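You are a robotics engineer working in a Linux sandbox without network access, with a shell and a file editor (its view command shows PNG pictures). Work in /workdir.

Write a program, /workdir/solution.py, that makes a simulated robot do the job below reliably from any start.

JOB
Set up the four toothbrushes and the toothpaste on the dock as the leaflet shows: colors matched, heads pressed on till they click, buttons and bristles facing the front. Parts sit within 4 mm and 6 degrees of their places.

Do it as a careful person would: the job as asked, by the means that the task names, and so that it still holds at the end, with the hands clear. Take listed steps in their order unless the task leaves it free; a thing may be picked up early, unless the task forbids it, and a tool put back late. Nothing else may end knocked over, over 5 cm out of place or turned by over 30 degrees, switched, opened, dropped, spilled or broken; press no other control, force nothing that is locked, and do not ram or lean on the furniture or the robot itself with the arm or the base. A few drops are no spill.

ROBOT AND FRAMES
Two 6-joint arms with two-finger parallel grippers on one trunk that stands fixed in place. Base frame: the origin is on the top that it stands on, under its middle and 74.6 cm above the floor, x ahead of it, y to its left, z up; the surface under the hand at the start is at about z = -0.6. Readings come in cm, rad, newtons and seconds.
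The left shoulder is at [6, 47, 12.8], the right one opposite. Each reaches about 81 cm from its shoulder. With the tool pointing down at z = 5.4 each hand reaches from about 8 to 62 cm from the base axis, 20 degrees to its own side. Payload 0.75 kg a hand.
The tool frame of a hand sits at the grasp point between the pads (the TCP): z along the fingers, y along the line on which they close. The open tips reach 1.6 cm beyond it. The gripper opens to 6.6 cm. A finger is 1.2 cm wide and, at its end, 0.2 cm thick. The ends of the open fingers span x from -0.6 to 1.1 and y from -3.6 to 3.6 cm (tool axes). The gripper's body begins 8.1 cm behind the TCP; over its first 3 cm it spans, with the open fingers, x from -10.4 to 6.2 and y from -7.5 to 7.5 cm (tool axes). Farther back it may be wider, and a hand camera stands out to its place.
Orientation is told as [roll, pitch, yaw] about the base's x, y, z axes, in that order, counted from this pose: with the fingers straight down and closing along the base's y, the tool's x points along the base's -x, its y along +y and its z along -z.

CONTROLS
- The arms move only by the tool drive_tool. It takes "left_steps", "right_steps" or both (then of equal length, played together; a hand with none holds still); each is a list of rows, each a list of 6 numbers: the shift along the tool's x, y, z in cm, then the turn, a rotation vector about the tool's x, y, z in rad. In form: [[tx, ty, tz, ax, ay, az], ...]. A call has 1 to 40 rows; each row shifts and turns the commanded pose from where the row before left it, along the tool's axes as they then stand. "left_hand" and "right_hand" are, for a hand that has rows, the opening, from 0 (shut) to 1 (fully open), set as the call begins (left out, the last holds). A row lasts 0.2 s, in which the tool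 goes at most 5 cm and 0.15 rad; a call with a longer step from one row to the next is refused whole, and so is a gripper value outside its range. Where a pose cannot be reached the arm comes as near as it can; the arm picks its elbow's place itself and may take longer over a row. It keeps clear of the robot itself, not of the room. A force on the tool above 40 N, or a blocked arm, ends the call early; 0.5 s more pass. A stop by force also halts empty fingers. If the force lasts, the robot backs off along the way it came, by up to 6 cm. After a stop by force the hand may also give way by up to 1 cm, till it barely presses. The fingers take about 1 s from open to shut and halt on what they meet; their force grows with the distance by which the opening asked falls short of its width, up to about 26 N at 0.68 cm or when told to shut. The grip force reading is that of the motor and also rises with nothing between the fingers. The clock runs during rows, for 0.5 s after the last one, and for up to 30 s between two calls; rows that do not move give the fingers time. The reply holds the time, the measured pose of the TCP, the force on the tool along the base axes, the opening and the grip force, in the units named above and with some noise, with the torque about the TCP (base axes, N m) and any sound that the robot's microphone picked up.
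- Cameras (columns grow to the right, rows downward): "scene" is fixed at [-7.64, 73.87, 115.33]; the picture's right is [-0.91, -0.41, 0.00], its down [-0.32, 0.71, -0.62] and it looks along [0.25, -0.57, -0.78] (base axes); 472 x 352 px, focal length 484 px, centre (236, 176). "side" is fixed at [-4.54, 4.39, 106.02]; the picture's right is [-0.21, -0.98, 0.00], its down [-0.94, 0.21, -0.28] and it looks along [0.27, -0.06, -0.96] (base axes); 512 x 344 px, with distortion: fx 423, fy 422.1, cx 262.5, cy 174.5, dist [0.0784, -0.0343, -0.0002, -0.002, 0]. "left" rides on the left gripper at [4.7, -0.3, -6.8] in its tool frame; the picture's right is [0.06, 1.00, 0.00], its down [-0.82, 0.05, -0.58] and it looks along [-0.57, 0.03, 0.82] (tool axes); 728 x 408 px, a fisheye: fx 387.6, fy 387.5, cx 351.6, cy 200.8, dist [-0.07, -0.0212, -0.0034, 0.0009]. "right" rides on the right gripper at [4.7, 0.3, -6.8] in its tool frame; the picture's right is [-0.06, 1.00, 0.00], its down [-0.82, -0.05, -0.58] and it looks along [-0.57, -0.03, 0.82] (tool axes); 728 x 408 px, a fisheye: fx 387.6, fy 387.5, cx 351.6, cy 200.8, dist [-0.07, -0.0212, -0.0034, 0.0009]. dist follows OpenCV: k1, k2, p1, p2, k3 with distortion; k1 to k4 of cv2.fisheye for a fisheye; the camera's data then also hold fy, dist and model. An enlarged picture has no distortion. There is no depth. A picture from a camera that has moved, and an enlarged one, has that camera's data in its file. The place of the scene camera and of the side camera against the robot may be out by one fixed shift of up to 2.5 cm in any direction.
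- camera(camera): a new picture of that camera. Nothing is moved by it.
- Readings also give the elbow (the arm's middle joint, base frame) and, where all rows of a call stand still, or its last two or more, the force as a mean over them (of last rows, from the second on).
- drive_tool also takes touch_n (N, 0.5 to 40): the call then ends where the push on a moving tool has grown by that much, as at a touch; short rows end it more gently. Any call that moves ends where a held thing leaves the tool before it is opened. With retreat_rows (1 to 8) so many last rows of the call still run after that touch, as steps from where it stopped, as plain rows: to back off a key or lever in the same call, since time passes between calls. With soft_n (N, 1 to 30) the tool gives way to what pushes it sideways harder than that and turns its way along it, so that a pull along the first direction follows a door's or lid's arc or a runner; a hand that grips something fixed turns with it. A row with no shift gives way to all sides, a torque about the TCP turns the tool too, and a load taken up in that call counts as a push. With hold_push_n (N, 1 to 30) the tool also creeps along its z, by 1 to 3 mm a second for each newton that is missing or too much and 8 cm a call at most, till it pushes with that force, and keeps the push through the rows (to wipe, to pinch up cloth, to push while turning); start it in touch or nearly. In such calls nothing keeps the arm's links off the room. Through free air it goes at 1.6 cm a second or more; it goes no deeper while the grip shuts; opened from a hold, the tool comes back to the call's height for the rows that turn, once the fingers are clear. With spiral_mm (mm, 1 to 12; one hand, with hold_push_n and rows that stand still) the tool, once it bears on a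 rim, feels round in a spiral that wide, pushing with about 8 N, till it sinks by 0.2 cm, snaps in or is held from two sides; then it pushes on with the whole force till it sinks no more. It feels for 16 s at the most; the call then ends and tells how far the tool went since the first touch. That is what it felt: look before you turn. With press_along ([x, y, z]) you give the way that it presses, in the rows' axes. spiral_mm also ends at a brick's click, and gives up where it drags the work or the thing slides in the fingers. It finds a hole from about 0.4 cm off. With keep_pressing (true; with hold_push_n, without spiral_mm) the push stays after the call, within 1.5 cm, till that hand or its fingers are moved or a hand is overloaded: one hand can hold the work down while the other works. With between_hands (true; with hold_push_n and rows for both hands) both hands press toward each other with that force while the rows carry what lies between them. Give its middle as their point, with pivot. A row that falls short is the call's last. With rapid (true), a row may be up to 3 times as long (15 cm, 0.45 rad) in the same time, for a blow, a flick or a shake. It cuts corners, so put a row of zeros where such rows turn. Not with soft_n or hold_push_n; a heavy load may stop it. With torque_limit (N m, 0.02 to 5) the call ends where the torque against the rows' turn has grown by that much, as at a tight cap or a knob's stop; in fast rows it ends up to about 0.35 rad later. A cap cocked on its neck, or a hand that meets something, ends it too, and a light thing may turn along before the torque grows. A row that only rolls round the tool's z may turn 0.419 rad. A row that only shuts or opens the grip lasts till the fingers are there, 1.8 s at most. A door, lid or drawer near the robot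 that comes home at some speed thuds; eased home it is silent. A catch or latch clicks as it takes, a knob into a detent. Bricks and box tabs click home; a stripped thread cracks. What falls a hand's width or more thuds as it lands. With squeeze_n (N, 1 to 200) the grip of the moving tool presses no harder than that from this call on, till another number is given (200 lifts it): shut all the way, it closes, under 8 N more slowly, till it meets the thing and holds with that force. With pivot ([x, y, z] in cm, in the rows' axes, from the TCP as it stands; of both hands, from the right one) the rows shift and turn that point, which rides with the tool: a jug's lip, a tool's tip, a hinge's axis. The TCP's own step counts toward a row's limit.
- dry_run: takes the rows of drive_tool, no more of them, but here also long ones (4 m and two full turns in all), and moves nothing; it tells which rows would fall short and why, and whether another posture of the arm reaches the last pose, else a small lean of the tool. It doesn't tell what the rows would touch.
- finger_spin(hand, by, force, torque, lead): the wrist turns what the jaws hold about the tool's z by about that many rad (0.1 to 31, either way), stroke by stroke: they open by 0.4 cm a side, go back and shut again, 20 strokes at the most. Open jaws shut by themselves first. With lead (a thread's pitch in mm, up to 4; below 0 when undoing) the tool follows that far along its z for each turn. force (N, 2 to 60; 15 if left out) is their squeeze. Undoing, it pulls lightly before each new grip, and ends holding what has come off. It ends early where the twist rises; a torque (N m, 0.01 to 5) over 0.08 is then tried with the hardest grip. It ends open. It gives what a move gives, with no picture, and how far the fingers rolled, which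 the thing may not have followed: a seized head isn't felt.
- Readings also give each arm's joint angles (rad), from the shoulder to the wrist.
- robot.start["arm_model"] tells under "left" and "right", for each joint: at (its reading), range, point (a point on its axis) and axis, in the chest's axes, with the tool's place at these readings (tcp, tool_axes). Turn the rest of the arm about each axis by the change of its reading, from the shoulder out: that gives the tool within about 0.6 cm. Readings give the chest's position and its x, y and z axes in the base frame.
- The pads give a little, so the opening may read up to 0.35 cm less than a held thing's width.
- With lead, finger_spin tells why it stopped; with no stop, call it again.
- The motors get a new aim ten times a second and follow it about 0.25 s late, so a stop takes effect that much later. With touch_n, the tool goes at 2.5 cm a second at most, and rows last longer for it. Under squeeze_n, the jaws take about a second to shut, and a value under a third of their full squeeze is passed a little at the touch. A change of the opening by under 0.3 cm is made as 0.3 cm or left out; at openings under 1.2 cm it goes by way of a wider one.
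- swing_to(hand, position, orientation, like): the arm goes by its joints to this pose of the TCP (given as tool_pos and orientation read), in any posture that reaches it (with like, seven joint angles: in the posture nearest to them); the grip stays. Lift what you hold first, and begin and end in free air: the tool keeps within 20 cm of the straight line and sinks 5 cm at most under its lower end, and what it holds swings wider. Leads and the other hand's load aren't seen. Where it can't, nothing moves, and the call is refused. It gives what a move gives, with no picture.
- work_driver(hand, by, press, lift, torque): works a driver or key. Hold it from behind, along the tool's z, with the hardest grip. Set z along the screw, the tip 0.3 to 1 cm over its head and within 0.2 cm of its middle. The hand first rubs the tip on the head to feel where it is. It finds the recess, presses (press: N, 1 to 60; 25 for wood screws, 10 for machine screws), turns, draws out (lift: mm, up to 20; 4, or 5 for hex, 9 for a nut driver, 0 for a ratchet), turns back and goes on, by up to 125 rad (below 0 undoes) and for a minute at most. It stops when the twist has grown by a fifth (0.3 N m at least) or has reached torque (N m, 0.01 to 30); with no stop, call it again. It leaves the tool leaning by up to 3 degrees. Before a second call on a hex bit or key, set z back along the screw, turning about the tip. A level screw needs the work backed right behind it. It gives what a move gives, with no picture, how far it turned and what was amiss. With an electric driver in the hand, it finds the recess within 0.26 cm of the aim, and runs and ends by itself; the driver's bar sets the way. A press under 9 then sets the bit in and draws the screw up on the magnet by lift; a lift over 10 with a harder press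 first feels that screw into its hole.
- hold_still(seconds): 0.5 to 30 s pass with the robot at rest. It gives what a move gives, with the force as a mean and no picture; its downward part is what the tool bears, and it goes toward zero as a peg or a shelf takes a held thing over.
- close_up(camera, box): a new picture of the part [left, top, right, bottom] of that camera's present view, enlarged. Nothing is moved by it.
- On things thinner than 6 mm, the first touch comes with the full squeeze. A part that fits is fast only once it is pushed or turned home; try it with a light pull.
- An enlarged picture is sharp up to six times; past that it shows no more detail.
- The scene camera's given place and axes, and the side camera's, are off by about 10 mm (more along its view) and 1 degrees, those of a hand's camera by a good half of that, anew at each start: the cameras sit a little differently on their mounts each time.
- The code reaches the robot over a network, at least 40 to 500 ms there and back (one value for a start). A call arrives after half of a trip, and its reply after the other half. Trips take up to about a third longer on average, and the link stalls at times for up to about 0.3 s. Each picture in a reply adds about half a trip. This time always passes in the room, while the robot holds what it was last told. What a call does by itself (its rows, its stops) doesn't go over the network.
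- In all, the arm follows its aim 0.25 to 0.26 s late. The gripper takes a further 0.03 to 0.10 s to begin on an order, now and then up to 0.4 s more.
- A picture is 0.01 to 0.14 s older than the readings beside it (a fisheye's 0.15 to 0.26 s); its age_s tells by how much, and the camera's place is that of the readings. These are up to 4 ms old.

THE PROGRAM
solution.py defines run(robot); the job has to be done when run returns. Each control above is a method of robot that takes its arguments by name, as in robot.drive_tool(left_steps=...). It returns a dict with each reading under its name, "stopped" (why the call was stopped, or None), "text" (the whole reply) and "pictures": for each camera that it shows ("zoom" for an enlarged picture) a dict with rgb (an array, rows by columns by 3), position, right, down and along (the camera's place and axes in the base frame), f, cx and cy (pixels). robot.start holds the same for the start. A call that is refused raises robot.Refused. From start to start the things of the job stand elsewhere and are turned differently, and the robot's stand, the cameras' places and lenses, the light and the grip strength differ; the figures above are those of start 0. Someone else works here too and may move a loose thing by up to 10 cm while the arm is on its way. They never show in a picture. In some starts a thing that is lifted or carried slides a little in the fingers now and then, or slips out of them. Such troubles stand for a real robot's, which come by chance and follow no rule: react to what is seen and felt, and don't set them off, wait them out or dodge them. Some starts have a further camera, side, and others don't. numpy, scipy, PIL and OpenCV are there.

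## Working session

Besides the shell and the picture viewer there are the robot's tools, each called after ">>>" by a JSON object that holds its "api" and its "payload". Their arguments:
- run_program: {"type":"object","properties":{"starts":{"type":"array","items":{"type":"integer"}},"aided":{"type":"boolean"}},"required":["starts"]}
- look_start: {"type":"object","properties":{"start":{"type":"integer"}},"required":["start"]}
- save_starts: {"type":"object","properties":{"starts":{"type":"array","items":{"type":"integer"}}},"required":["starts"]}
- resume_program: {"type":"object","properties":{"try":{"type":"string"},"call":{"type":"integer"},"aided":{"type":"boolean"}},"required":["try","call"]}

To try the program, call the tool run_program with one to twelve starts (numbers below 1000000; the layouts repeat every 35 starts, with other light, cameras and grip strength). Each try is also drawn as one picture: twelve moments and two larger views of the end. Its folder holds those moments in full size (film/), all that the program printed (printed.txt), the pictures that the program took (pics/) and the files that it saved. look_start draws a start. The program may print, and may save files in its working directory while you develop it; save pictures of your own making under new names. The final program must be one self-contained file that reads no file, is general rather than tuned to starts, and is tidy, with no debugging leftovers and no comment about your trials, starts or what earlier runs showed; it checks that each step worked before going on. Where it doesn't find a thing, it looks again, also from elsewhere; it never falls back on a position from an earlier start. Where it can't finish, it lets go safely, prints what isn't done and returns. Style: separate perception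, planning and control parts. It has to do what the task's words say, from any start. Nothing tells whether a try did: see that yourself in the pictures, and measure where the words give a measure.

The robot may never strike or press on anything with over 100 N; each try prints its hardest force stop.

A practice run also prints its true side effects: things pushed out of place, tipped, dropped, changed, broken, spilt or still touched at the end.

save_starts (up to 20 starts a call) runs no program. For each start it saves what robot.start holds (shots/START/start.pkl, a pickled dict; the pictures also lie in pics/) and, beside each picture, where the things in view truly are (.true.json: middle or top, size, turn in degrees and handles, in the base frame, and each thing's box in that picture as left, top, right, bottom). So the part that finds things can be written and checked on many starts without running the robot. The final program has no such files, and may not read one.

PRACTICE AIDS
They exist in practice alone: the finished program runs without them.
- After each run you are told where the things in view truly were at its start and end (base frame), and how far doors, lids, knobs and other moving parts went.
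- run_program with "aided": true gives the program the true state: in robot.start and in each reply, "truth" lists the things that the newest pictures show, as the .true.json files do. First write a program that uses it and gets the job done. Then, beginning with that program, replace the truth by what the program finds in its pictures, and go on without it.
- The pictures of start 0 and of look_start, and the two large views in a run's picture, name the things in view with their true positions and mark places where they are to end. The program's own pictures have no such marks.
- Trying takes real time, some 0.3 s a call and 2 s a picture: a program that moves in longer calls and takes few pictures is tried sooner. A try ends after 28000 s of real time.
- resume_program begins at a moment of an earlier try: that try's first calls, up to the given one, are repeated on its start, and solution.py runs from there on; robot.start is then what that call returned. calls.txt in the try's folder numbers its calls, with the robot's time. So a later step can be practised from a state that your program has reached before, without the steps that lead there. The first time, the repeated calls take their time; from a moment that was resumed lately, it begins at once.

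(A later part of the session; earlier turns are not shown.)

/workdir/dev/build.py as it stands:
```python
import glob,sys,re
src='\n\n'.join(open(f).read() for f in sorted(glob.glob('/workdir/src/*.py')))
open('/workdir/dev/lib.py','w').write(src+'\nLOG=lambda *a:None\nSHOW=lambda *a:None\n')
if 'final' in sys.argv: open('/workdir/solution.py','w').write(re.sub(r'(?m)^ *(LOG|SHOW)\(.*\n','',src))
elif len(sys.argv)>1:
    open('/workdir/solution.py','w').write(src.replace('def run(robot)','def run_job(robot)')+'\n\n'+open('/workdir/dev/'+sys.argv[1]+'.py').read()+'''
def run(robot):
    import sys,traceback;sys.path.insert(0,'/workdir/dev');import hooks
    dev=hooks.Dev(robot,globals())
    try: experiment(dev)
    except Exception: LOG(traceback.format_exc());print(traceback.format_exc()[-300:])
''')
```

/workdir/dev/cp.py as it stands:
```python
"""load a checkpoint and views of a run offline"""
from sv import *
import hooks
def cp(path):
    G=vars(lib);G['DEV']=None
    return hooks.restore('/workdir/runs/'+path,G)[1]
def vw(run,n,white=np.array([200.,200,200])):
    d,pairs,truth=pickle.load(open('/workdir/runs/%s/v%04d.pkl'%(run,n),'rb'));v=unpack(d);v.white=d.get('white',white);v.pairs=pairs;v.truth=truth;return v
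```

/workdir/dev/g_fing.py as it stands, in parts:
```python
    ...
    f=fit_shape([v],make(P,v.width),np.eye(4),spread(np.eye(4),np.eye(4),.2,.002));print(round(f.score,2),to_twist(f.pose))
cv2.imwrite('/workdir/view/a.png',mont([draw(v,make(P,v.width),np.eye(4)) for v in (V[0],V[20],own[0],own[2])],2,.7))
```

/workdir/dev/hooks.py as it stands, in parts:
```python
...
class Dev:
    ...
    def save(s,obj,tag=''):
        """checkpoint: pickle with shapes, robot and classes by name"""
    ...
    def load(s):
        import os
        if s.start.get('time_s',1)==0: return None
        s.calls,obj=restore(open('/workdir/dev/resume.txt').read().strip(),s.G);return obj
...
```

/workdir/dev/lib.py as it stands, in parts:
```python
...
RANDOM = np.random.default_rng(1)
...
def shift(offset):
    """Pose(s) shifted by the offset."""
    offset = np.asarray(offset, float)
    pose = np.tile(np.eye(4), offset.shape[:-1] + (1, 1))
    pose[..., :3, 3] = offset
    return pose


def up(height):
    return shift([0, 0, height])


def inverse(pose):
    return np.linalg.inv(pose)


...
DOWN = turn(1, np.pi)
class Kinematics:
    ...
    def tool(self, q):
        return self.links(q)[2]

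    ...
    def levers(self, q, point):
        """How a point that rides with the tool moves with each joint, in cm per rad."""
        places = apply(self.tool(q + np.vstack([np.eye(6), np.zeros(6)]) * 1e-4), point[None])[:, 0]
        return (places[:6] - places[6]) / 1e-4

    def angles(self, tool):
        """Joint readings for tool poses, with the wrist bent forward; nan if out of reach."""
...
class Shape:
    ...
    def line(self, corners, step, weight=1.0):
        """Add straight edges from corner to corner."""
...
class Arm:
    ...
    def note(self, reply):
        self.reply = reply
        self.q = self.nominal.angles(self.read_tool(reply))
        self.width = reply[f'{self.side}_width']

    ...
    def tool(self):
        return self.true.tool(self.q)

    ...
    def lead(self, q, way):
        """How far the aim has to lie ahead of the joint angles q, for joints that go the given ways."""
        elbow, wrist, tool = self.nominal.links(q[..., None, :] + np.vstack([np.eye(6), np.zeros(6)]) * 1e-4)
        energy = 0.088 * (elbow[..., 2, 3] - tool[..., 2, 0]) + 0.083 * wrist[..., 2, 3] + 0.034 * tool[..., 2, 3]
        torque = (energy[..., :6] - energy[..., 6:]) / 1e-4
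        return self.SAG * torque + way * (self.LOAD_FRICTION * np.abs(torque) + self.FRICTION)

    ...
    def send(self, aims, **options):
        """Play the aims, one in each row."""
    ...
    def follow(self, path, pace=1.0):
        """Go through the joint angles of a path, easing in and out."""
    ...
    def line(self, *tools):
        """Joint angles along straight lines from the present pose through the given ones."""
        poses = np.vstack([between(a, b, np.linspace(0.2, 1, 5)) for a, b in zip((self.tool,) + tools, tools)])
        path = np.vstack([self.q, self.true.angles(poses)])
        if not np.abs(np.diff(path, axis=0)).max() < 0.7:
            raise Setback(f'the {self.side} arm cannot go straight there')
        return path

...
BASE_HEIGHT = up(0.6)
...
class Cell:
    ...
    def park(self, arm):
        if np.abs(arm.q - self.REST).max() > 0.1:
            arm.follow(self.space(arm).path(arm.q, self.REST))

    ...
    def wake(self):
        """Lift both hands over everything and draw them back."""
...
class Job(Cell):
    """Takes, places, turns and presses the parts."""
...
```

>>> {"api": "run_program", "payload": {"starts": [31], "aided": true}}

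```text
start 31: the program ran to its end; ended at 308 s after 248 calls; force stops 0; side effects: none; picture: runs/026_start31/film.png
truly, at the start (base frame, cm): charging dock middle [34.0, 15.8, 1.7], turned -78.0 degrees; toothbrush handle middle [18.0, 27.0, 7.1], turned -81.0 degrees; marker ring middle [37.7, -21.5, 1.3], turned -64.0 degrees; head cover middle [48.8, -4.7, 3.8], turned -126.0 degrees; toothbrush handle middle [25.3, 35.7, 7.1], turned -104.0 degrees; marker ring middle [32.9, -11.6, 1.3], turned -64.0 degrees; head cover middle [43.7, 8.5, 3.8], turned -82.0 degrees; toothbrush handle middle [30.7, 46.6, 7.1], turned -108.0 degrees; marker ring middle [40.1, -26.4, 1.3], turned -64.0 degrees; head cover middle [26.1, 1.2, 3.8], turned 55.0 degrees; toothbrush handle middle [41.0, 27.9, 7.1], turned -88.0 degrees; marker ring middle [35.3, -16.5, 1.3], turned -64.0 degrees; head cover middle [50.4, 1.7, 3.8], turned -88.0 degrees; toothpaste dispenser middle [9.8, 13.8, 6.7], turned -117.0 degrees; brush head middle [27.7, -12.7, 1.0], turned 113.0 degrees; brush head middle [35.2, -28.8, 4.2], turned -64.0 degrees
truly, at the end (base frame, cm): charging dock middle [34.0, 15.8, 1.7], turned -78.0 degrees; toothbrush handle middle [18.0, 27.0, 7.1], turned -81.0 degrees; marker ring middle [37.7, -21.5, 1.3], turned -64.0 degrees; head cover middle [48.8, -4.7, 3.8], turned -126.0 degrees; toothbrush handle middle [25.3, 35.7, 7.1], turned -104.0 degrees; marker ring middle [32.9, -11.6, 1.3], turned -64.0 degrees; head cover middle [43.7, 8.5, 3.8], turned -82.0 degrees; toothbrush handle middle [30.7, 46.6, 7.1], turned -108.0 degrees; marker ring middle [40.1, -26.4, 1.3], turned -64.0 degrees; head cover middle [26.1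, 1.2, 3.8], turned 55.0 degrees; toothbrush handle middle [41.0, 27.9, 7.1], turned -88.0 degrees; marker ring middle [35.3, -16.5, 1.3], turned -64.0 degrees; head cover middle [50.4, 1.7, 3.8], turned -88.0 degrees; toothpaste dispenser middle [9.8, 13.8, 6.7], turned -117.0 degrees; brush head middle [27.7, -12.7, 1.0], turned 113.0 degrees; brush head middle [35.2, -28.8, 4.2], turned -64.0 degrees
```

```bash
cd /workdir && python3 -c "
import pickle,numpy as np
np.set_printoptions(precision=1,suppress=True,linewidth=250)
D=pickle.load(open('runs/026_start31/fr.pkl','rb'))
for j in range(5):
    E=[d for d in D if d[0]==j];A=np.array([d[1] for d in E]);Q=np.array([d[2] for d in E])
    print(j,'half',E[0][4][j]*1e3,'step',(A[3,j]-A[2,j])*1e3);print(' '.join('%.1f'%v for v in (Q[:,j]-Q[0,j])*1e3));print(' others sd',Q.std(0)*1e3,'drift',(Q[-1]-Q[0])*1e3)
"
```

```text
0 half 2.0 step 0.8000000000000229
0.0 -0.7 -0.7 0.4 0.7 1.5 2.6 2.6 2.6 7.0 8.1 8.1 7.9 7.9 8.4 8.4 8.4 7.0 7.0 6.0 3.9 4.0 3.7 3.7 1.4 1.4 -2.5 -2.5 -4.1 -7.1 -7.1 -7.1 -7.1 -7.1 -7.1 -7.1 -6.6 -6.6 -3.6 -3.6 -3.6 -0.8 -0.8 0.7 0.7 0.7 1.3
 others sd [5.1 2.5 2.4 3.5 3.3 2.8] drift [ 1.3  7.9  9.8 14.   2.7 -6.2]
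1 half 12.77555397780152 step 2.0000000000000018
0.0 0.0 0.0 2.9 8.7 9.0 10.2 16.7 17.8 19.0 20.0 20.0 20.0 20.2 19.4 19.4 19.4 20.0 20.5 20.5 20.7 20.7 19.8 19.2 20.9 21.5 20.3 17.6 14.3 13.1 4.9 5.2 4.8 4.8 4.8 5.3 5.0 5.0 4.5 5.4 4.3 3.8 3.9 4.9 13.4 13.9 13.8
 others sd [0.5 7.4 3.1 3.5 5.8 2.9] drift [-0.3 13.8 -0.8  6.6 11.   0.6]
2 half 6.11809183935452 step 1.4999999999999458
0.0 0.0 0.0 0.0 8.3 7.7 14.0 17.4 25.0 23.8 23.8 23.8 22.3 22.3 22.9 22.6 22.7 14.0 14.0 13.4 13.4 10.6 10.6 6.1 6.1 6.1 7.1 4.0 4.0 5.9 5.9 5.9 0.8 0.8 1.4 0.8 0.8 0.8 1.3 5.7 8.1 8.1 7.6 7.3 7.3 14.9 22.2
 others sd [0.6 0.7 8.1 3.2 2.8 3.7] drift [ 2.2  0.6 22.2 -1.3 -3.7  5.6]
3 half 2.5000000000000004 step 1.0000000000000009
0.0 -0.2 -0.2 0.3 0.3 -1.7 -1.7 -1.7 -1.7 -1.7 -1.7 -1.7 -1.7 -1.7 -1.7 -1.7 -1.7 -1.7 -1.7 -1.7 -1.7 -1.7 -1.7 -1.7 -1.7 -2.8 -2.8 -2.8 -2.7 -6.5 -6.5 -6.5 -4.4 -4.4 -4.3 -4.3 -4.3 -4.3 -6.5 -6.5 -6.5 -5.5 -5.5 -5.5 -2.1 -1.1 -0.7
 others sd [0.9 0.8 3.6 2.  2.  2.3] drift [ 3.7  2.6 11.1 -0.7 -1.1  6.5]
4 half 2.5 step 1.0000000000000009
0.0 0.0 0.0 0.0 -0.9 0.1 0.1 -1.5 -1.5 1.4 1.4 1.4 1.4 1.4 1.4 1.4 7.0 7.0 7.0 7.0 7.0 6.6 -2.3 -2.1 -2.1 -2.1 -2.1 -2.1 -2.1 -2.1 -12.8 -12.8 -12.8 -13.2 -13.2 -15.1 -12.8 -12.8 -12.8 -11.2 -11.2 -11.2 11.6 11.6 11.6 13.0 13.0
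 others sd [0.4 1.9 5.5 2.4 7.9 2.7] drift [ 0.2  5.7 -0.   5.3 13.   2. ]
```

```bash
cd /workdir && cat > dev/e_fr.py <<'E'
def experiment(robot):
    import pickle
    c=Job(robot);c.wake();out=[]
    for arm in c.arms.values(): c.park(arm)
    arm=c.arms['right'];q0=np.array([0.9,0.3,1.0,0.5,1.0,-0.8])
    for mode in ('two','ten','swing'):
      for j in (0,2,4):
        arm.follow(np.array([arm.q,q0-0.05,q0]))
        d={0:.0008,1:.002,2:.0015,3:.001,4:.0015}[j]
        for s in [0]*2+[1]*9+[-1]*16:
            aim=arm.aim+np.eye(6)[j]*s*d
            if mode=='swing':
                pose = inverse(BASE_HEIGHT) @ arm.nominal.tool(aim) @ DOWN;arm.aim=aim
                arm.note(robot.swing_to(hand='right', position=pose[:3, 3].tolist(), like=np.insert(aim, 2, 0).tolist(),orientation=Rotation.from_matrix(pose[:3, :3]).as_euler('xyz').tolist()))
            else: arm.send(np.array([aim]*(3 if mode=='two' else 10)))
            r=arm.reply;out.append((mode,j,arm.aim,arm.q,r['right_force'],r['right_wrist_torque'],r['time_s']))
    pickle.dump(out,open('fr.pkl','wb'));DEV.save(c)
E
python3 dev/build.py e_fr
```

```text
(no output)
```

>>> {"api": "run_program", "payload": {"starts": [31], "aided": true}}

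```text
start 31: the program ran to its end; ended at 455 s after 260 calls; force stops 0; side effects: none; picture: runs/027_start31/film.png
truly, at the start (base frame, cm): charging dock middle [34.0, 15.8, 1.7], turned -78.0 degrees; toothbrush handle middle [18.0, 27.0, 7.1], turned -81.0 degrees; marker ring middle [37.7, -21.5, 1.3], turned -64.0 degrees; head cover middle [48.8, -4.7, 3.8], turned -126.0 degrees; toothbrush handle middle [25.3, 35.7, 7.1], turned -104.0 degrees; marker ring middle [32.9, -11.6, 1.3], turned -64.0 degrees; head cover middle [43.7, 8.5, 3.8], turned -82.0 degrees; toothbrush handle middle [30.7, 46.6, 7.1], turned -108.0 degrees; marker ring middle [40.1, -26.4, 1.3], turned -64.0 degrees; head cover middle [26.1, 1.2, 3.8], turned 55.0 degrees; toothbrush handle middle [41.0, 27.9, 7.1], turned -88.0 degrees; marker ring middle [35.3, -16.5, 1.3], turned -64.0 degrees; head cover middle [50.4, 1.7, 3.8], turned -88.0 degrees; toothpaste dispenser middle [9.8, 13.8, 6.7], turned -117.0 degrees; brush head middle [27.7, -12.7, 1.0], turned 113.0 degrees; brush head middle [35.2, -28.8, 4.2], turned -64.0 degrees
truly, at the end (base frame, cm): charging dock middle [34.0, 15.8, 1.7], turned -78.0 degrees; toothbrush handle middle [18.0, 27.0, 7.1], turned -81.0 degrees; marker ring middle [37.7, -21.5, 1.3], turned -64.0 degrees; head cover middle [48.8, -4.7, 3.8], turned -126.0 degrees; toothbrush handle middle [25.3, 35.7, 7.1], turned -104.0 degrees; marker ring middle [32.9, -11.6, 1.3], turned -64.0 degrees; head cover middle [43.7, 8.5, 3.8], turned -82.0 degrees; toothbrush handle middle [30.7, 46.6, 7.1], turned -108.0 degrees; marker ring middle [40.1, -26.4, 1.3], turned -64.0 degrees; head cover middle [26.1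, 1.2, 3.8], turned 55.0 degrees; toothbrush handle middle [41.0, 27.9, 7.1], turned -88.0 degrees; marker ring middle [35.3, -16.5, 1.3], turned -64.0 degrees; head cover middle [50.4, 1.7, 3.8], turned -88.0 degrees; toothpaste dispenser middle [9.8, 13.8, 6.7], turned -117.0 degrees; brush head middle [27.7, -12.7, 1.0], turned 113.0 degrees; brush head middle [35.2, -28.8, 4.2], turned -64.0 degrees
```

```bash
cd /workdir && cat > dev/t.py <<'E'
from cp import *
c=cp(glob.glob('/workdir/runs/027_start31/cp*')[0][14:]);arm=c.arms['right']
D=pickle.load(open('/workdir/runs/027_start31/fr.pkl','rb'))
def tau(q,F,M):
    T=arm.nominal.tool(q+np.vstack([np.eye(6),np.zeros(6)])*1e-4)
    w=Rotation.from_matrix(T[:6,:3,:3]@T[6,:3,:3].T).as_rotvec()/1e-4
    return arm.nominal.levers(q,np.zeros(3))/100@F+w@M
W,H=520,330;im=np.full((3*H,3*W,3),255,np.uint8);cols=[(0,0,0),(255,0,0),(0,160,0),(0,0,255),(200,0,200),(0,170,220)]
for a,mode in enumerate(('two','ten','swing')):
  for b,j in enumerate((0,2,4)):
    E=[d for d in D if d[:2]==(mode,j)];A=np.array([d[2] for d in E]);Q=np.array([d[3] for d in E]);T=np.array([tau(*d[3:6]) for d in E])
    est=Q+T*np.array([2.7,2.7,2.3,10,10,10])*1e-3
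    P=lambda y:np.c_[b*W+10+np.arange(len(y))*19,a*H+H/2-y*7e3].astype(np.int32)
    cv2.polylines(im,[P(A[:,j]-A[0,j])],False,(170,170,170),4)
    for k in range(5):
        cv2.polylines(im,[P(Q[:,k]-Q[0,k])],False,cols[k],2,cv2.LINE_AA)
        for u in P(est[:,k]-est[0,k]): cv2.circle(im,tuple(map(int,u)),3,cols[k],1,cv2.LINE_AA)
    cv2.putText(im,'%s j%d dt %.1f'%(mode,j,(E[-1][6]-E[0][6])/len(E)),(b*W+10,a*H+20),0,.6,(0,0,0))
cv2.imwrite('/workdir/view/a.png',im)
E
python3 dev/t.py
```

```text
(no output)
```

View /workdir/view/a.png

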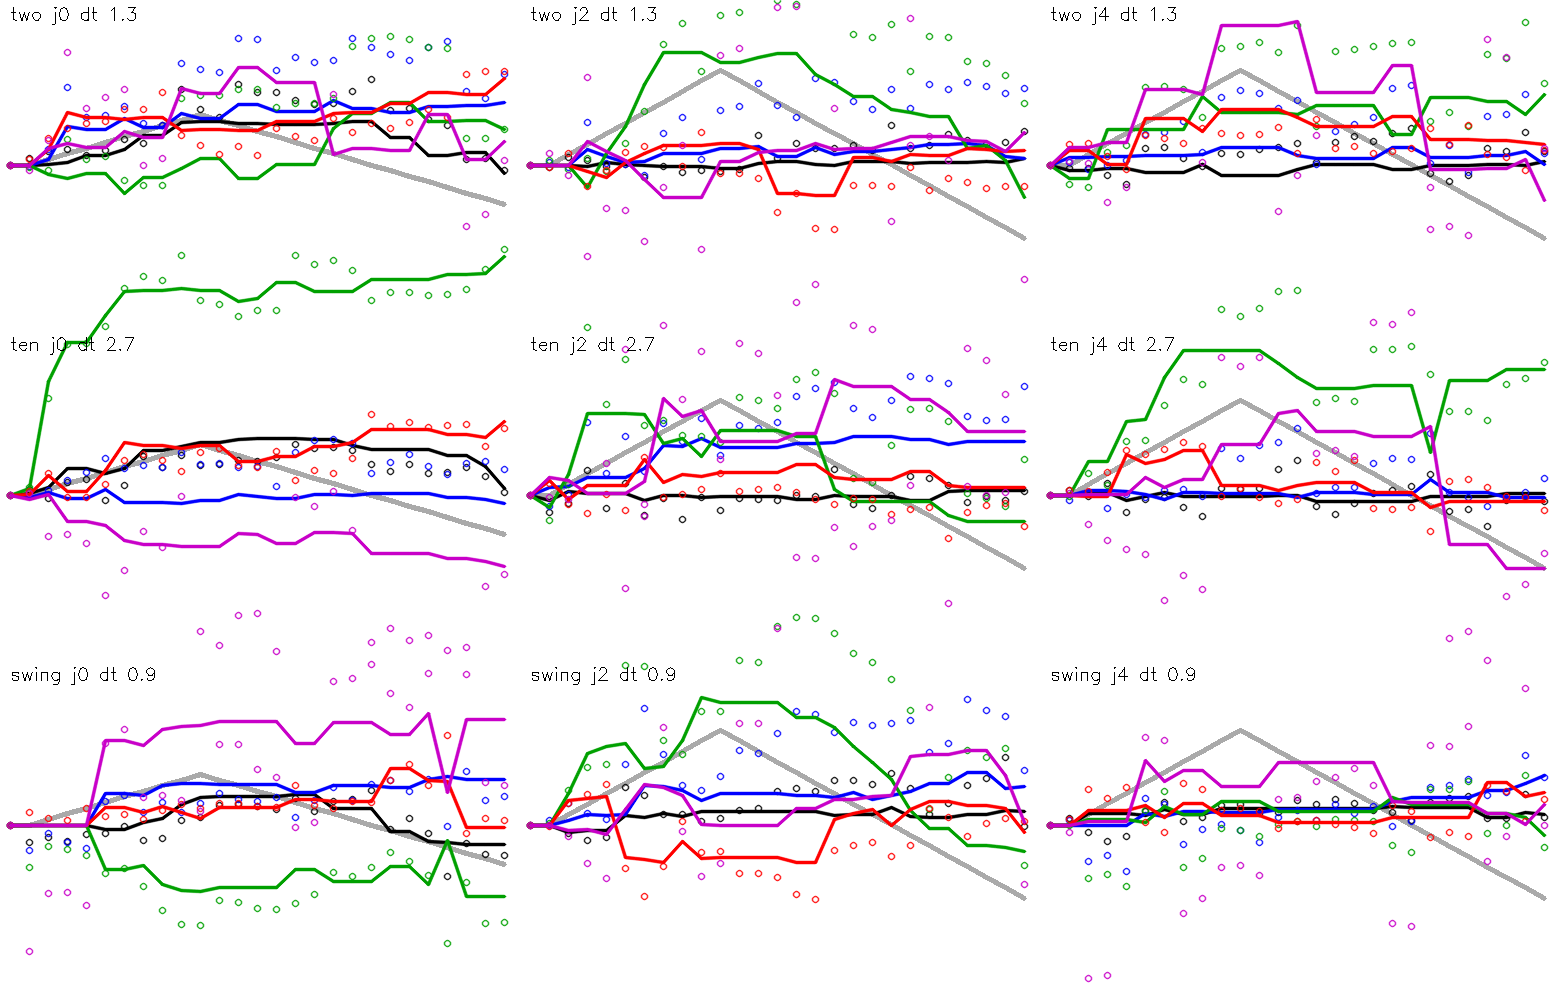

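```bash
cd /workdir && cat >> dev/t.py <<'E'
np.set_printoptions(precision=1,formatter={'float':lambda v:'%6.1f'%v})
for key in (('ten',0),('two',4)):
    E=[d for d in D if d[:2]==key]
    print(key,'model sag',arm.lead(E[0][3],0)*1e3)
    for d in E[1:17]: print((d[2]-d[3])*1e3,tau(*d[3:6]),np.array(d[4]),np.array(d[5])*10)
E
python3 dev/t.py
```

```text
('ten', 0) model sag [   0.0  -18.7   -8.9    3.0   -5.0    0.0]
[   2.6  -16.6   20.6   13.0   -7.4   -4.8] [   0.4   -2.6   -2.0    0.3   -0.8   -0.1] [  -0.8    0.7    4.0] [   1.8   -2.7   -1.7]
[   2.4  -17.3    5.4   10.2   -8.1   -4.0] [  -0.4   -2.6   -3.1    0.3   -1.5   -0.1] [   3.8    4.8    7.5] [  -3.7    0.4    1.0]
[   0.6  -16.5   -0.2   12.5   -4.3   -4.8] [  -0.5   -1.7   -2.2    0.2   -1.1   -0.1] [   3.3    3.4    5.3] [  -2.6    0.7    1.3]
[   1.4  -16.5   -0.2   12.5   -4.3   -4.8] [  -0.4   -1.3   -2.2    0.2   -1.2   -0.1] [   3.7    4.7    5.1] [  -2.7    0.5    1.2]
[   2.8  -17.7   -4.0    9.5   -3.6   -3.5] [  -1.2   -1.0   -2.8    0.1   -1.9   -0.0] [   7.0    7.2    6.3] [  -3.3    1.2    1.5]
[   3.0  -15.8   -7.4    5.5   -1.4    1.3] [  -0.7   -0.9   -1.9    0.0   -1.3   -0.1] [   3.9    4.4    3.8] [  -0.7   -0.9   -0.2]
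[   1.2  -15.9   -7.6    6.0   -0.9    0.8] [  -0.1   -0.8   -1.2    0.1   -0.7   -0.0] [   1.9    2.8    2.8] [  -1.0    0.2    0.3]
[   2.0  -15.9   -7.6    6.0   -0.9    0.8] [  -0.7   -0.9   -1.5    0.1   -0.9   -0.0] [   3.1    2.7    3.2] [  -0.5    0.3    0.6]
[   2.3  -15.7   -7.9    6.3   -0.6    0.3] [  -0.3    0.0   -0.1   -0.1   -0.2    0.0] [   0.3   -0.1   -0.3] [   1.6   -0.9   -1.0]
[   2.4  -16.2   -7.6    6.0   -0.6    0.8] [  -1.0   -0.8   -2.7    0.2   -2.1    0.0] [   6.6    7.8    5.4] [  -0.1    0.3    0.3]
[   1.6  -16.2   -7.6    6.0   -0.6    0.8] [  -1.0   -0.7   -3.0    0.2   -2.3    0.0] [   7.3    9.0    6.0] [  -0.5    0.7    0.5]
[   0.4  -17.0   -6.0    8.2   -2.5   -0.4] [  -0.9   -1.3   -3.0    0.2   -2.1   -0.0] [   6.5    7.8    6.5] [  -1.9    0.6    0.9]
[  -0.6  -16.7   -6.4    8.3   -2.3   -0.5] [  -1.0   -1.1   -2.8    0.2   -2.0    0.0] [   6.5    7.5    6.1] [  -1.6    0.9    0.5]
[  -1.3  -16.4   -8.7    7.6   -1.1   -0.4] [  -0.8   -2.0   -3.8    0.3   -2.5   -0.0] [   6.7    8.8    8.1] [  -1.7    0.1    0.4]
[  -2.1  -16.4   -8.7    7.6   -1.1   -0.4] [  -0.1   -0.3   -0.4   -0.1   -0.3   -0.1] [   0.5    0.8    0.8] [  -0.7   -1.0   -0.6]
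[  -2.7  -17.0   -7.4    6.1   -2.6    1.3] [  -0.3    0.2   -0.4   -0.1   -0.5   -0.0] [   1.5    2.0    0.5] [   0.6   -1.1   -0.8]
('two', 4) model sag [   0.0  -18.6   -9.0    3.0   -5.0    0.0]
[   1.3   -8.9   -2.4    4.3    4.6   -1.7] [  -0.3   -1.9   -1.7    0.3   -0.8    0.0] [   0.8    0.7    3.3] [   2.2   -0.7   -0.8]
[   1.3   -8.9   -2.4    4.3    6.1   -1.7] [  -0.3   -2.3   -1.9    0.3   -0.9    0.0] [   0.4    0.3    3.7] [   2.2   -1.1   -1.5]
[   1.1   -9.0   -9.3    6.2    6.8   -3.5] [  -0.7   -2.1   -2.7    0.3   -1.5   -0.0] [   3.8    3.9    5.9] [  -0.4    0.3    0.5]
[   1.1   -9.0   -9.3    6.2    8.3   -3.5] [  -1.2   -1.8   -2.3    0.1   -1.3    0.0] [   3.9    2.5    5.0] [  -0.4    0.5    0.3]
[   1.6   -9.2   -9.4   -0.3    2.2   -2.2] [   0.9   -0.5    1.3   -0.1    1.2   -0.1] [  -5.7   -6.0   -2.9] [   1.9   -2.4   -2.0]
[   1.6   -9.2   -9.4   -0.3    3.7   -2.2] [   0.9   -0.4    1.3   -0.1    1.2   -0.1] [  -5.8   -5.9   -3.1] [   1.9   -2.9   -2.4]
[   1.6   -9.2   -9.4   -0.3    5.2   -2.2] [   0.4    0.2    1.1   -0.2    0.8   -0.0] [  -3.5   -4.0   -3.0] [   2.4   -2.5   -2.2]
[   0.6   -9.3  -14.1    1.5    7.4   -1.9] [  -0.5   -1.5   -2.6    0.2   -1.6   -0.1] [   4.3    5.7    5.6] [  -1.5   -0.4    0.3]
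[   2.1  -10.4  -11.8   -1.7   -1.0    3.8] [   0.8    1.0    2.7   -0.2    1.8    0.0] [  -6.2   -7.3   -6.1] [   3.3   -1.3   -1.7]
[   2.1  -10.4  -11.8   -1.7    0.5    3.8] [   0.7    1.3    2.8   -0.2    1.7    0.1] [  -5.7   -6.6   -6.3] [   3.0   -1.0   -1.8]
[   2.1  -10.4  -11.8   -1.7   -1.0    3.8] [   1.0    1.2    3.0   -0.2    2.0    0.0] [  -6.9   -7.8   -6.8] [   3.2   -1.3   -1.6]
[   2.1  -10.4  -11.8   -1.7   -2.5    3.8] [   1.1    0.4    2.4   -0.1    1.8    0.0] [  -6.9   -7.5   -5.3] [   2.6   -1.5   -1.6]
[   1.2   -9.1  -11.5   -0.5   -4.4    3.2] [   1.0    1.3    4.2   -0.4    3.1    0.0] [  -9.7  -12.6   -9.2] [   3.4   -1.2   -1.4]
[   0.5   -8.8  -12.7    0.8    4.1    4.0] [  -0.3   -2.0   -2.6    0.3   -1.3   -0.1] [   3.5    4.6    6.3] [  -3.7    0.7    1.3]
[   0.5   -8.8  -12.7    0.8    2.6    4.0] [   0.8   -0.2    2.0   -0.2    1.9   -0.0] [  -6.6   -8.3   -4.0] [   0.4   -0.9   -0.6]
[   0.5   -8.8  -12.7    0.8    1.1    4.0] [   1.1    0.2    2.2   -0.1    1.9   -0.0] [  -6.7   -7.4   -4.4] [   0.2   -0.9   -0.8]
```

```bash
cd /workdir && cat > dev/e_fr.py <<'E'
def experiment(robot):
    import pickle
    c=Job(robot);c.wake();out=[]
    for arm in c.arms.values(): c.park(arm)
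    arm=c.arms['right'];K=arm.nominal
    ease=lambda n:(1-np.linspace(0,1,n+1)[1:])[:,None]**2
    lin=lambda n:(1-np.linspace(0,1,n+1)[1:])[:,None]
    for pi,q0 in enumerate((np.array([0.9,0.3,1.0,0.5,1.0,-0.8]),np.array([0.6,-0.15,1.7,0.1,1.1,0.3]))):
      arm.follow(np.array([arm.q,q0]));T0=K.tool(q0);u=K.angles(up(1)@T0)-q0;sg=np.where(u>=0,1,-1)
      half=arm.lead(q0,1)-arm.lead(q0,0)
      hold=lambda d:np.array([d/2,d,d,d])
      big=u+sg*(2*half+.015)
      S={'up1':np.vstack([hold(u),u*ease(4)]),'up3':np.vstack([hold(3*u),3*u*ease(6)]),'up3lin':np.vstack([hold(3*u),3*u*lin(6)]),
         'all4':np.vstack([hold(big),big*lin(4)]),'all12':np.vstack([hold(big),big*lin(12)]),'all1':np.vstack([hold(big),big*lin(1)]),
         'dith1':np.outer([1,-.85,.7,-.6,.5,-.4,.3,-.2,.1,0],2*half+.008),'dith2':np.outer(np.repeat([1,-.8,.6,-.45,.3,-.15,0],2),2*half+.008),
         'roll':np.vstack([hold(u),u*ease(4),np.outer([1,-1,1,-1,1,-1,.5,0],[0,0,0,0,0,.04])])}
      for name,seq in S.items():
        for i in range(11):
            T=shift(RANDOM.normal(0,.1,3)*[1,1,0])@T0;q=K.angles(T)
            arm.send(q+arm.lead(q,0)+np.vstack([seq,np.zeros((1,6))]))
            out.append((pi,name,arm.q-q,(K.tool(arm.q)-T)[:3,3]))
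    pickle.dump(out,open('fr.pkl','wb'))
E
python3 dev/build.py e_fr; cat > dev/t2.py <<'E'
import pickle,numpy as np,sys
np.set_printoptions(linewidth=200,formatter={'float':lambda v:'%5.1f'%v})
D=pickle.load(open('/workdir/runs/%s/fr.pkl'%sys.argv[1],'rb'))
for k in dict.fromkeys(d[:2] for d in D):
    E=[d for d in D if d[:2]==k][1:];Q=np.array([d[2] for d in E])*1e3;X=np.array([d[3] for d in E])*10
    print(k[0],'%-7s'%k[1],Q.mean(0)[:5],'sd',Q.std(0)[:5],'mm',X.std(0))
E
```

```text
(no output)
```

>>> {"api": "run_program", "payload": {"starts": [31], "aided": true}}

```text
start 31: the program ran to its end; ended at 210 s after 76 calls; force stops 0; side effects: none; picture: runs/028_start31/film.png
truly, at the start (base frame, cm): charging dock middle [34.0, 15.8, 1.7], turned -78.0 degrees; toothbrush handle middle [18.0, 27.0, 7.1], turned -81.0 degrees; marker ring middle [37.7, -21.5, 1.3], turned -64.0 degrees; head cover middle [48.8, -4.7, 3.8], turned -126.0 degrees; toothbrush handle middle [25.3, 35.7, 7.1], turned -104.0 degrees; marker ring middle [32.9, -11.6, 1.3], turned -64.0 degrees; head cover middle [43.7, 8.5, 3.8], turned -82.0 degrees; toothbrush handle middle [30.7, 46.6, 7.1], turned -108.0 degrees; marker ring middle [40.1, -26.4, 1.3], turned -64.0 degrees; head cover middle [26.1, 1.2, 3.8], turned 55.0 degrees; toothbrush handle middle [41.0, 27.9, 7.1], turned -88.0 degrees; marker ring middle [35.3, -16.5, 1.3], turned -64.0 degrees; head cover middle [50.4, 1.7, 3.8], turned -88.0 degrees; toothpaste dispenser middle [9.8, 13.8, 6.7], turned -117.0 degrees; brush head middle [27.7, -12.7, 1.0], turned 113.0 degrees; brush head middle [35.2, -28.8, 4.2], turned -64.0 degrees
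truly, at the end (base frame, cm): charging dock middle [34.0, 15.8, 1.7], turned -78.0 degrees; toothbrush handle middle [18.0, 27.0, 7.1], turned -81.0 degrees; marker ring middle [37.7, -21.5, 1.3], turned -64.0 degrees; head cover middle [48.8, -4.7, 3.8], turned -126.0 degrees; toothbrush handle middle [25.3, 35.7, 7.1], turned -104.0 degrees; marker ring middle [32.9, -11.6, 1.3], turned -64.0 degrees; head cover middle [43.7, 8.5, 3.8], turned -82.0 degrees; toothbrush handle middle [30.7, 46.6, 7.1], turned -108.0 degrees; marker ring middle [40.1, -26.4, 1.3], turned -64.0 degrees; head cover middle [26.1, 1.2, 3.8], turned 55.0 degrees; toothbrush handle middle [41.0, 27.9, 7.1], turned -88.0 degrees; marker ring middle [35.3, -16.5, 1.3], turned -64.0 degrees; head cover middle [50.4, 1.7, 3.8], turned -88.0 degrees; toothpaste dispenser middle [9.8, 13.8, 6.7], turned -117.0 degrees; brush head middle [27.7, -12.7, 1.0], turned 113.0 degrees; brush head middle [35.2, -28.8, 4.2], turned -64.0 degrees
t=r
                 ~~~~~~~~~~~~~~~~~~~~~^^^^^
           ~~~~~~~~~~~~^^
Refused: row 2 steps farther than a row can; nothing moved
```

```bash
cd /workdir && python3 dev/t2.py 028_start31
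```

```text
Traceback (most recent call last):
  File "/workdir/dev/t2.py", line 3, in <module>
    D=pickle.load(open('/workdir/runs/%s/fr.pkl'%sys.argv[1],'rb'))
                  ~~~~^^^^^^^^^^^^^^^^^^^^^^^^^^^^^^^^^^^^^^^^^^^^
FileNotFoundError: [Errno 2] No such file or directory: '/workdir/runs/028_start31/fr.pkl'
```

```bash
cd /workdir && sed -i 's/arm.send(q+arm.lead(q,0)+np.vstack(\[seq,np.zeros((1,6))\]))/arm.send(arm.shorten(q+arm.lead(q,0)+np.vstack([seq,np.zeros((1,6))])))/' dev/e_fr.py && python3 dev/build.py e_fr
```

```text
(no output)
```

>>> {"api": "run_program", "payload": {"starts": [31], "aided": true}}

```text
start 31: the program ran to its end; ended at 650 s after 208 calls; force stops 0; side effects: none; picture: runs/029_start31/film.png
truly, at the start (base frame, cm): charging dock middle [34.0, 15.8, 1.7], turned -78.0 degrees; toothbrush handle middle [18.0, 27.0, 7.1], turned -81.0 degrees; marker ring middle [37.7, -21.5, 1.3], turned -64.0 degrees; head cover middle [48.8, -4.7, 3.8], turned -126.0 degrees; toothbrush handle middle [25.3, 35.7, 7.1], turned -104.0 degrees; marker ring middle [32.9, -11.6, 1.3], turned -64.0 degrees; head cover middle [43.7, 8.5, 3.8], turned -82.0 degrees; toothbrush handle middle [30.7, 46.6, 7.1], turned -108.0 degrees; marker ring middle [40.1, -26.4, 1.3], turned -64.0 degrees; head cover middle [26.1, 1.2, 3.8], turned 55.0 degrees; toothbrush handle middle [41.0, 27.9, 7.1], turned -88.0 degrees; marker ring middle [35.3, -16.5, 1.3], turned -64.0 degrees; head cover middle [50.4, 1.7, 3.8], turned -88.0 degrees; toothpaste dispenser middle [9.8, 13.8, 6.7], turned -117.0 degrees; brush head middle [27.7, -12.7, 1.0], turned 113.0 degrees; brush head middle [35.2, -28.8, 4.2], turned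 -64.0 degrees
truly, at the end (base frame, cm): charging dock middle [34.0, 15.8, 1.7], turned -78.0 degrees; toothbrush handle middle [18.0, 27.0, 7.1], turned -81.0 degrees; marker ring middle [37.7, -21.5, 1.3], turned -64.0 degrees; head cover middle [48.8, -4.7, 3.8], turned -126.0 degrees; toothbrush handle middle [25.3, 35.7, 7.1], turned -104.0 degrees; marker ring middle [32.9, -11.6, 1.3], turned -64.0 degrees; head cover middle [43.7, 8.5, 3.8], turned -82.0 degrees; toothbrush handle middle [30.7, 46.6, 7.1], turned -108.0 degrees; marker ring middle [40.1, -26.4, 1.3], turned -64.0 degrees; head cover middle [26.1, 1.2, 3.8], turned 55.0 degrees; toothbrush handle middle [41.0, 27.9, 7.1], turned -88.0 degrees; marker ring middle [35.3, -16.5, 1.3], turned -64.0 degrees; head cover middle [50.4, 1.7, 3.8], turned -88.0 degrees; toothpaste dispenser middle [9.8, 13.8, 6.7], turned -117.0 degrees; brush head middle [27.7, -12.7, 1.0], turned 113.0 degrees; brush head middle [35.2, -28.8, 4.2], turned -64.0 degrees
```

```bash
cd /workdir && python3 dev/t2.py 029_start31
```

```text
0 up1     [ -0.5   5.8 -10.9  -3.0   4.3] sd [  2.0   4.1   2.2   3.1   1.3] mm [  1.4   0.8   2.3]
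0 up3     [  0.1  17.9 -13.9  -2.9   5.1] sd [  1.1   1.5   2.4   1.2   1.1] mm [  0.7   0.3   0.4]
0 up3lin  [ -3.3  17.3 -12.6  -1.0   5.2] sd [  1.3   1.3   2.3   1.4   1.1] mm [  0.8   0.4   0.6]
0 all4    [ -0.0  20.1 -17.7   0.7   8.6] sd [  0.8   1.8   3.0   1.4   2.5] mm [  0.4   0.4   0.5]
0 all12   [ -6.9  32.2 -43.7   2.3  24.9] sd [  3.2   5.3  11.4   3.8   8.3] mm [  1.5   0.4   1.1]
0 all1    [-10.1  37.3 -56.4   0.4  33.1] sd [  1.1   2.8   5.7   3.1   3.6] mm [  0.5   0.4   0.4]
0 dith1   [-13.0  27.0 -60.1   1.9  36.3] sd [  1.7   4.1   3.2   3.6   3.8] mm [  0.5   1.1   2.8]
0 dith2   [-13.7  33.1 -65.3   2.5  35.4] sd [  2.8   5.3   4.6   3.2   2.8] mm [  1.4   1.2   3.1]
0 roll    [-13.8  37.2 -62.4   4.5  34.3] sd [  1.4   3.4   3.1   1.9   3.2] mm [  0.7   0.8   2.3]
1 up1     [-17.8  29.5 -55.8  13.1  28.6] sd [  2.0   3.0   2.8   1.2   2.3] mm [  0.6   0.5   1.5]
1 up3     [-16.7  29.7 -56.9  11.1  30.6] sd [  1.9   3.5   1.5   1.1   0.9] mm [  0.5   0.7   1.6]
1 up3lin  [-16.5  30.5 -55.7   9.0  29.8] sd [  2.8   2.3   2.1   3.9   2.2] mm [  0.6   0.5   1.0]
1 all4    [ -9.5  35.7 -56.9   3.6  28.6] sd [  1.3   2.5   3.6   2.2   2.6] mm [  0.5   0.4   0.4]
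1 all12   [ -2.3  43.4 -60.6   2.1  23.2] sd [  4.7   3.0   4.7   3.5   8.1] mm [  0.3   1.7   0.9]
1 all1    [  3.7  45.1 -57.4  -5.1  12.6] sd [  2.0   2.2   3.8   1.9   3.6] mm [  0.5   0.5   0.5]
1 dith1   [  0.0  36.6 -51.3   0.7  10.2] sd [  2.3   2.1   2.8   2.6   2.7] mm [  0.7   0.7   1.1]
1 dith2   [  1.9  36.5 -53.8  -2.2   8.2] sd [  1.3   3.1   3.4   1.9   2.3] mm [  0.7   1.0   0.8]
1 roll    [  0.3  42.3 -62.4  -1.1  12.8] sd [  1.2   1.8   2.9   1.1   2.6] mm [  0.5   0.4   1.5]
```

```bash
cd /workdir && cat > dev/t.py <<'E'
from cp import *
c=cp(glob.glob('/workdir/runs/027_start31/cp*')[0][14:]);arm=c.arms['right'];K=arm.nominal
D=pickle.load(open('/workdir/runs/029_start31/fr.pkl','rb'))
Q0=(np.array([0.9,0.3,1.0,0.5,1.0,-0.8]),np.array([0.6,-0.15,1.7,0.1,1.1,0.3]))
Y=np.array([np.r_[d[3]*10,Rotation.from_matrix((K.tool(Q0[d[0]]+d[2])@inverse(K.tool(Q0[d[0]])))[:3,:3]).as_rotvec()*1e3] for d in D])
D2=pickle.load(open('/workdir/runs/026_start31/fr.pkl','rb'))
def tw(a,b): return np.r_[(b-a)[:3,3]*10,Rotation.from_matrix((b@inverse(a))[:3,:3]).as_rotvec()*1e3]
Y2=np.array([tw(K.tool(d[1]-arm.lead(d[2],0)),K.tool(d[2])) for d in D2])
im=np.full((900,1500,3),255,np.uint8);cols=[(0,0,255),(0,160,0),(255,0,0)]
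for r,(Y,n) in enumerate(((Y,11),(Y2,47))):
  for k in range(6):
    y0=(2*r+k//3)*225+112;cv2.line(im,(0,y0),(1500,y0),(200,200,200));sx=1480/len(Y)
    cv2.polylines(im,[np.c_[10+np.arange(len(Y))*sx,y0-Y[:,k]*(8 if k<3 else 4)].astype(np.int32)],False,cols[k%3],1,cv2.LINE_AA)
  for i in range(0,len(Y),n): cv2.line(im,(int(10+i*sx),r*450),(int(10+i*sx),r*450+450),(220,220,220));cv2.putText(im,D[i][1] if r==0 else 'j%d'%(i//n),(int(12+i*sx),r*450+15),0,.5,(0,0,0))
cv2.imwrite('/workdir/view/a.png',im)
E
python3 dev/t.py
```

```text
(no output)
```

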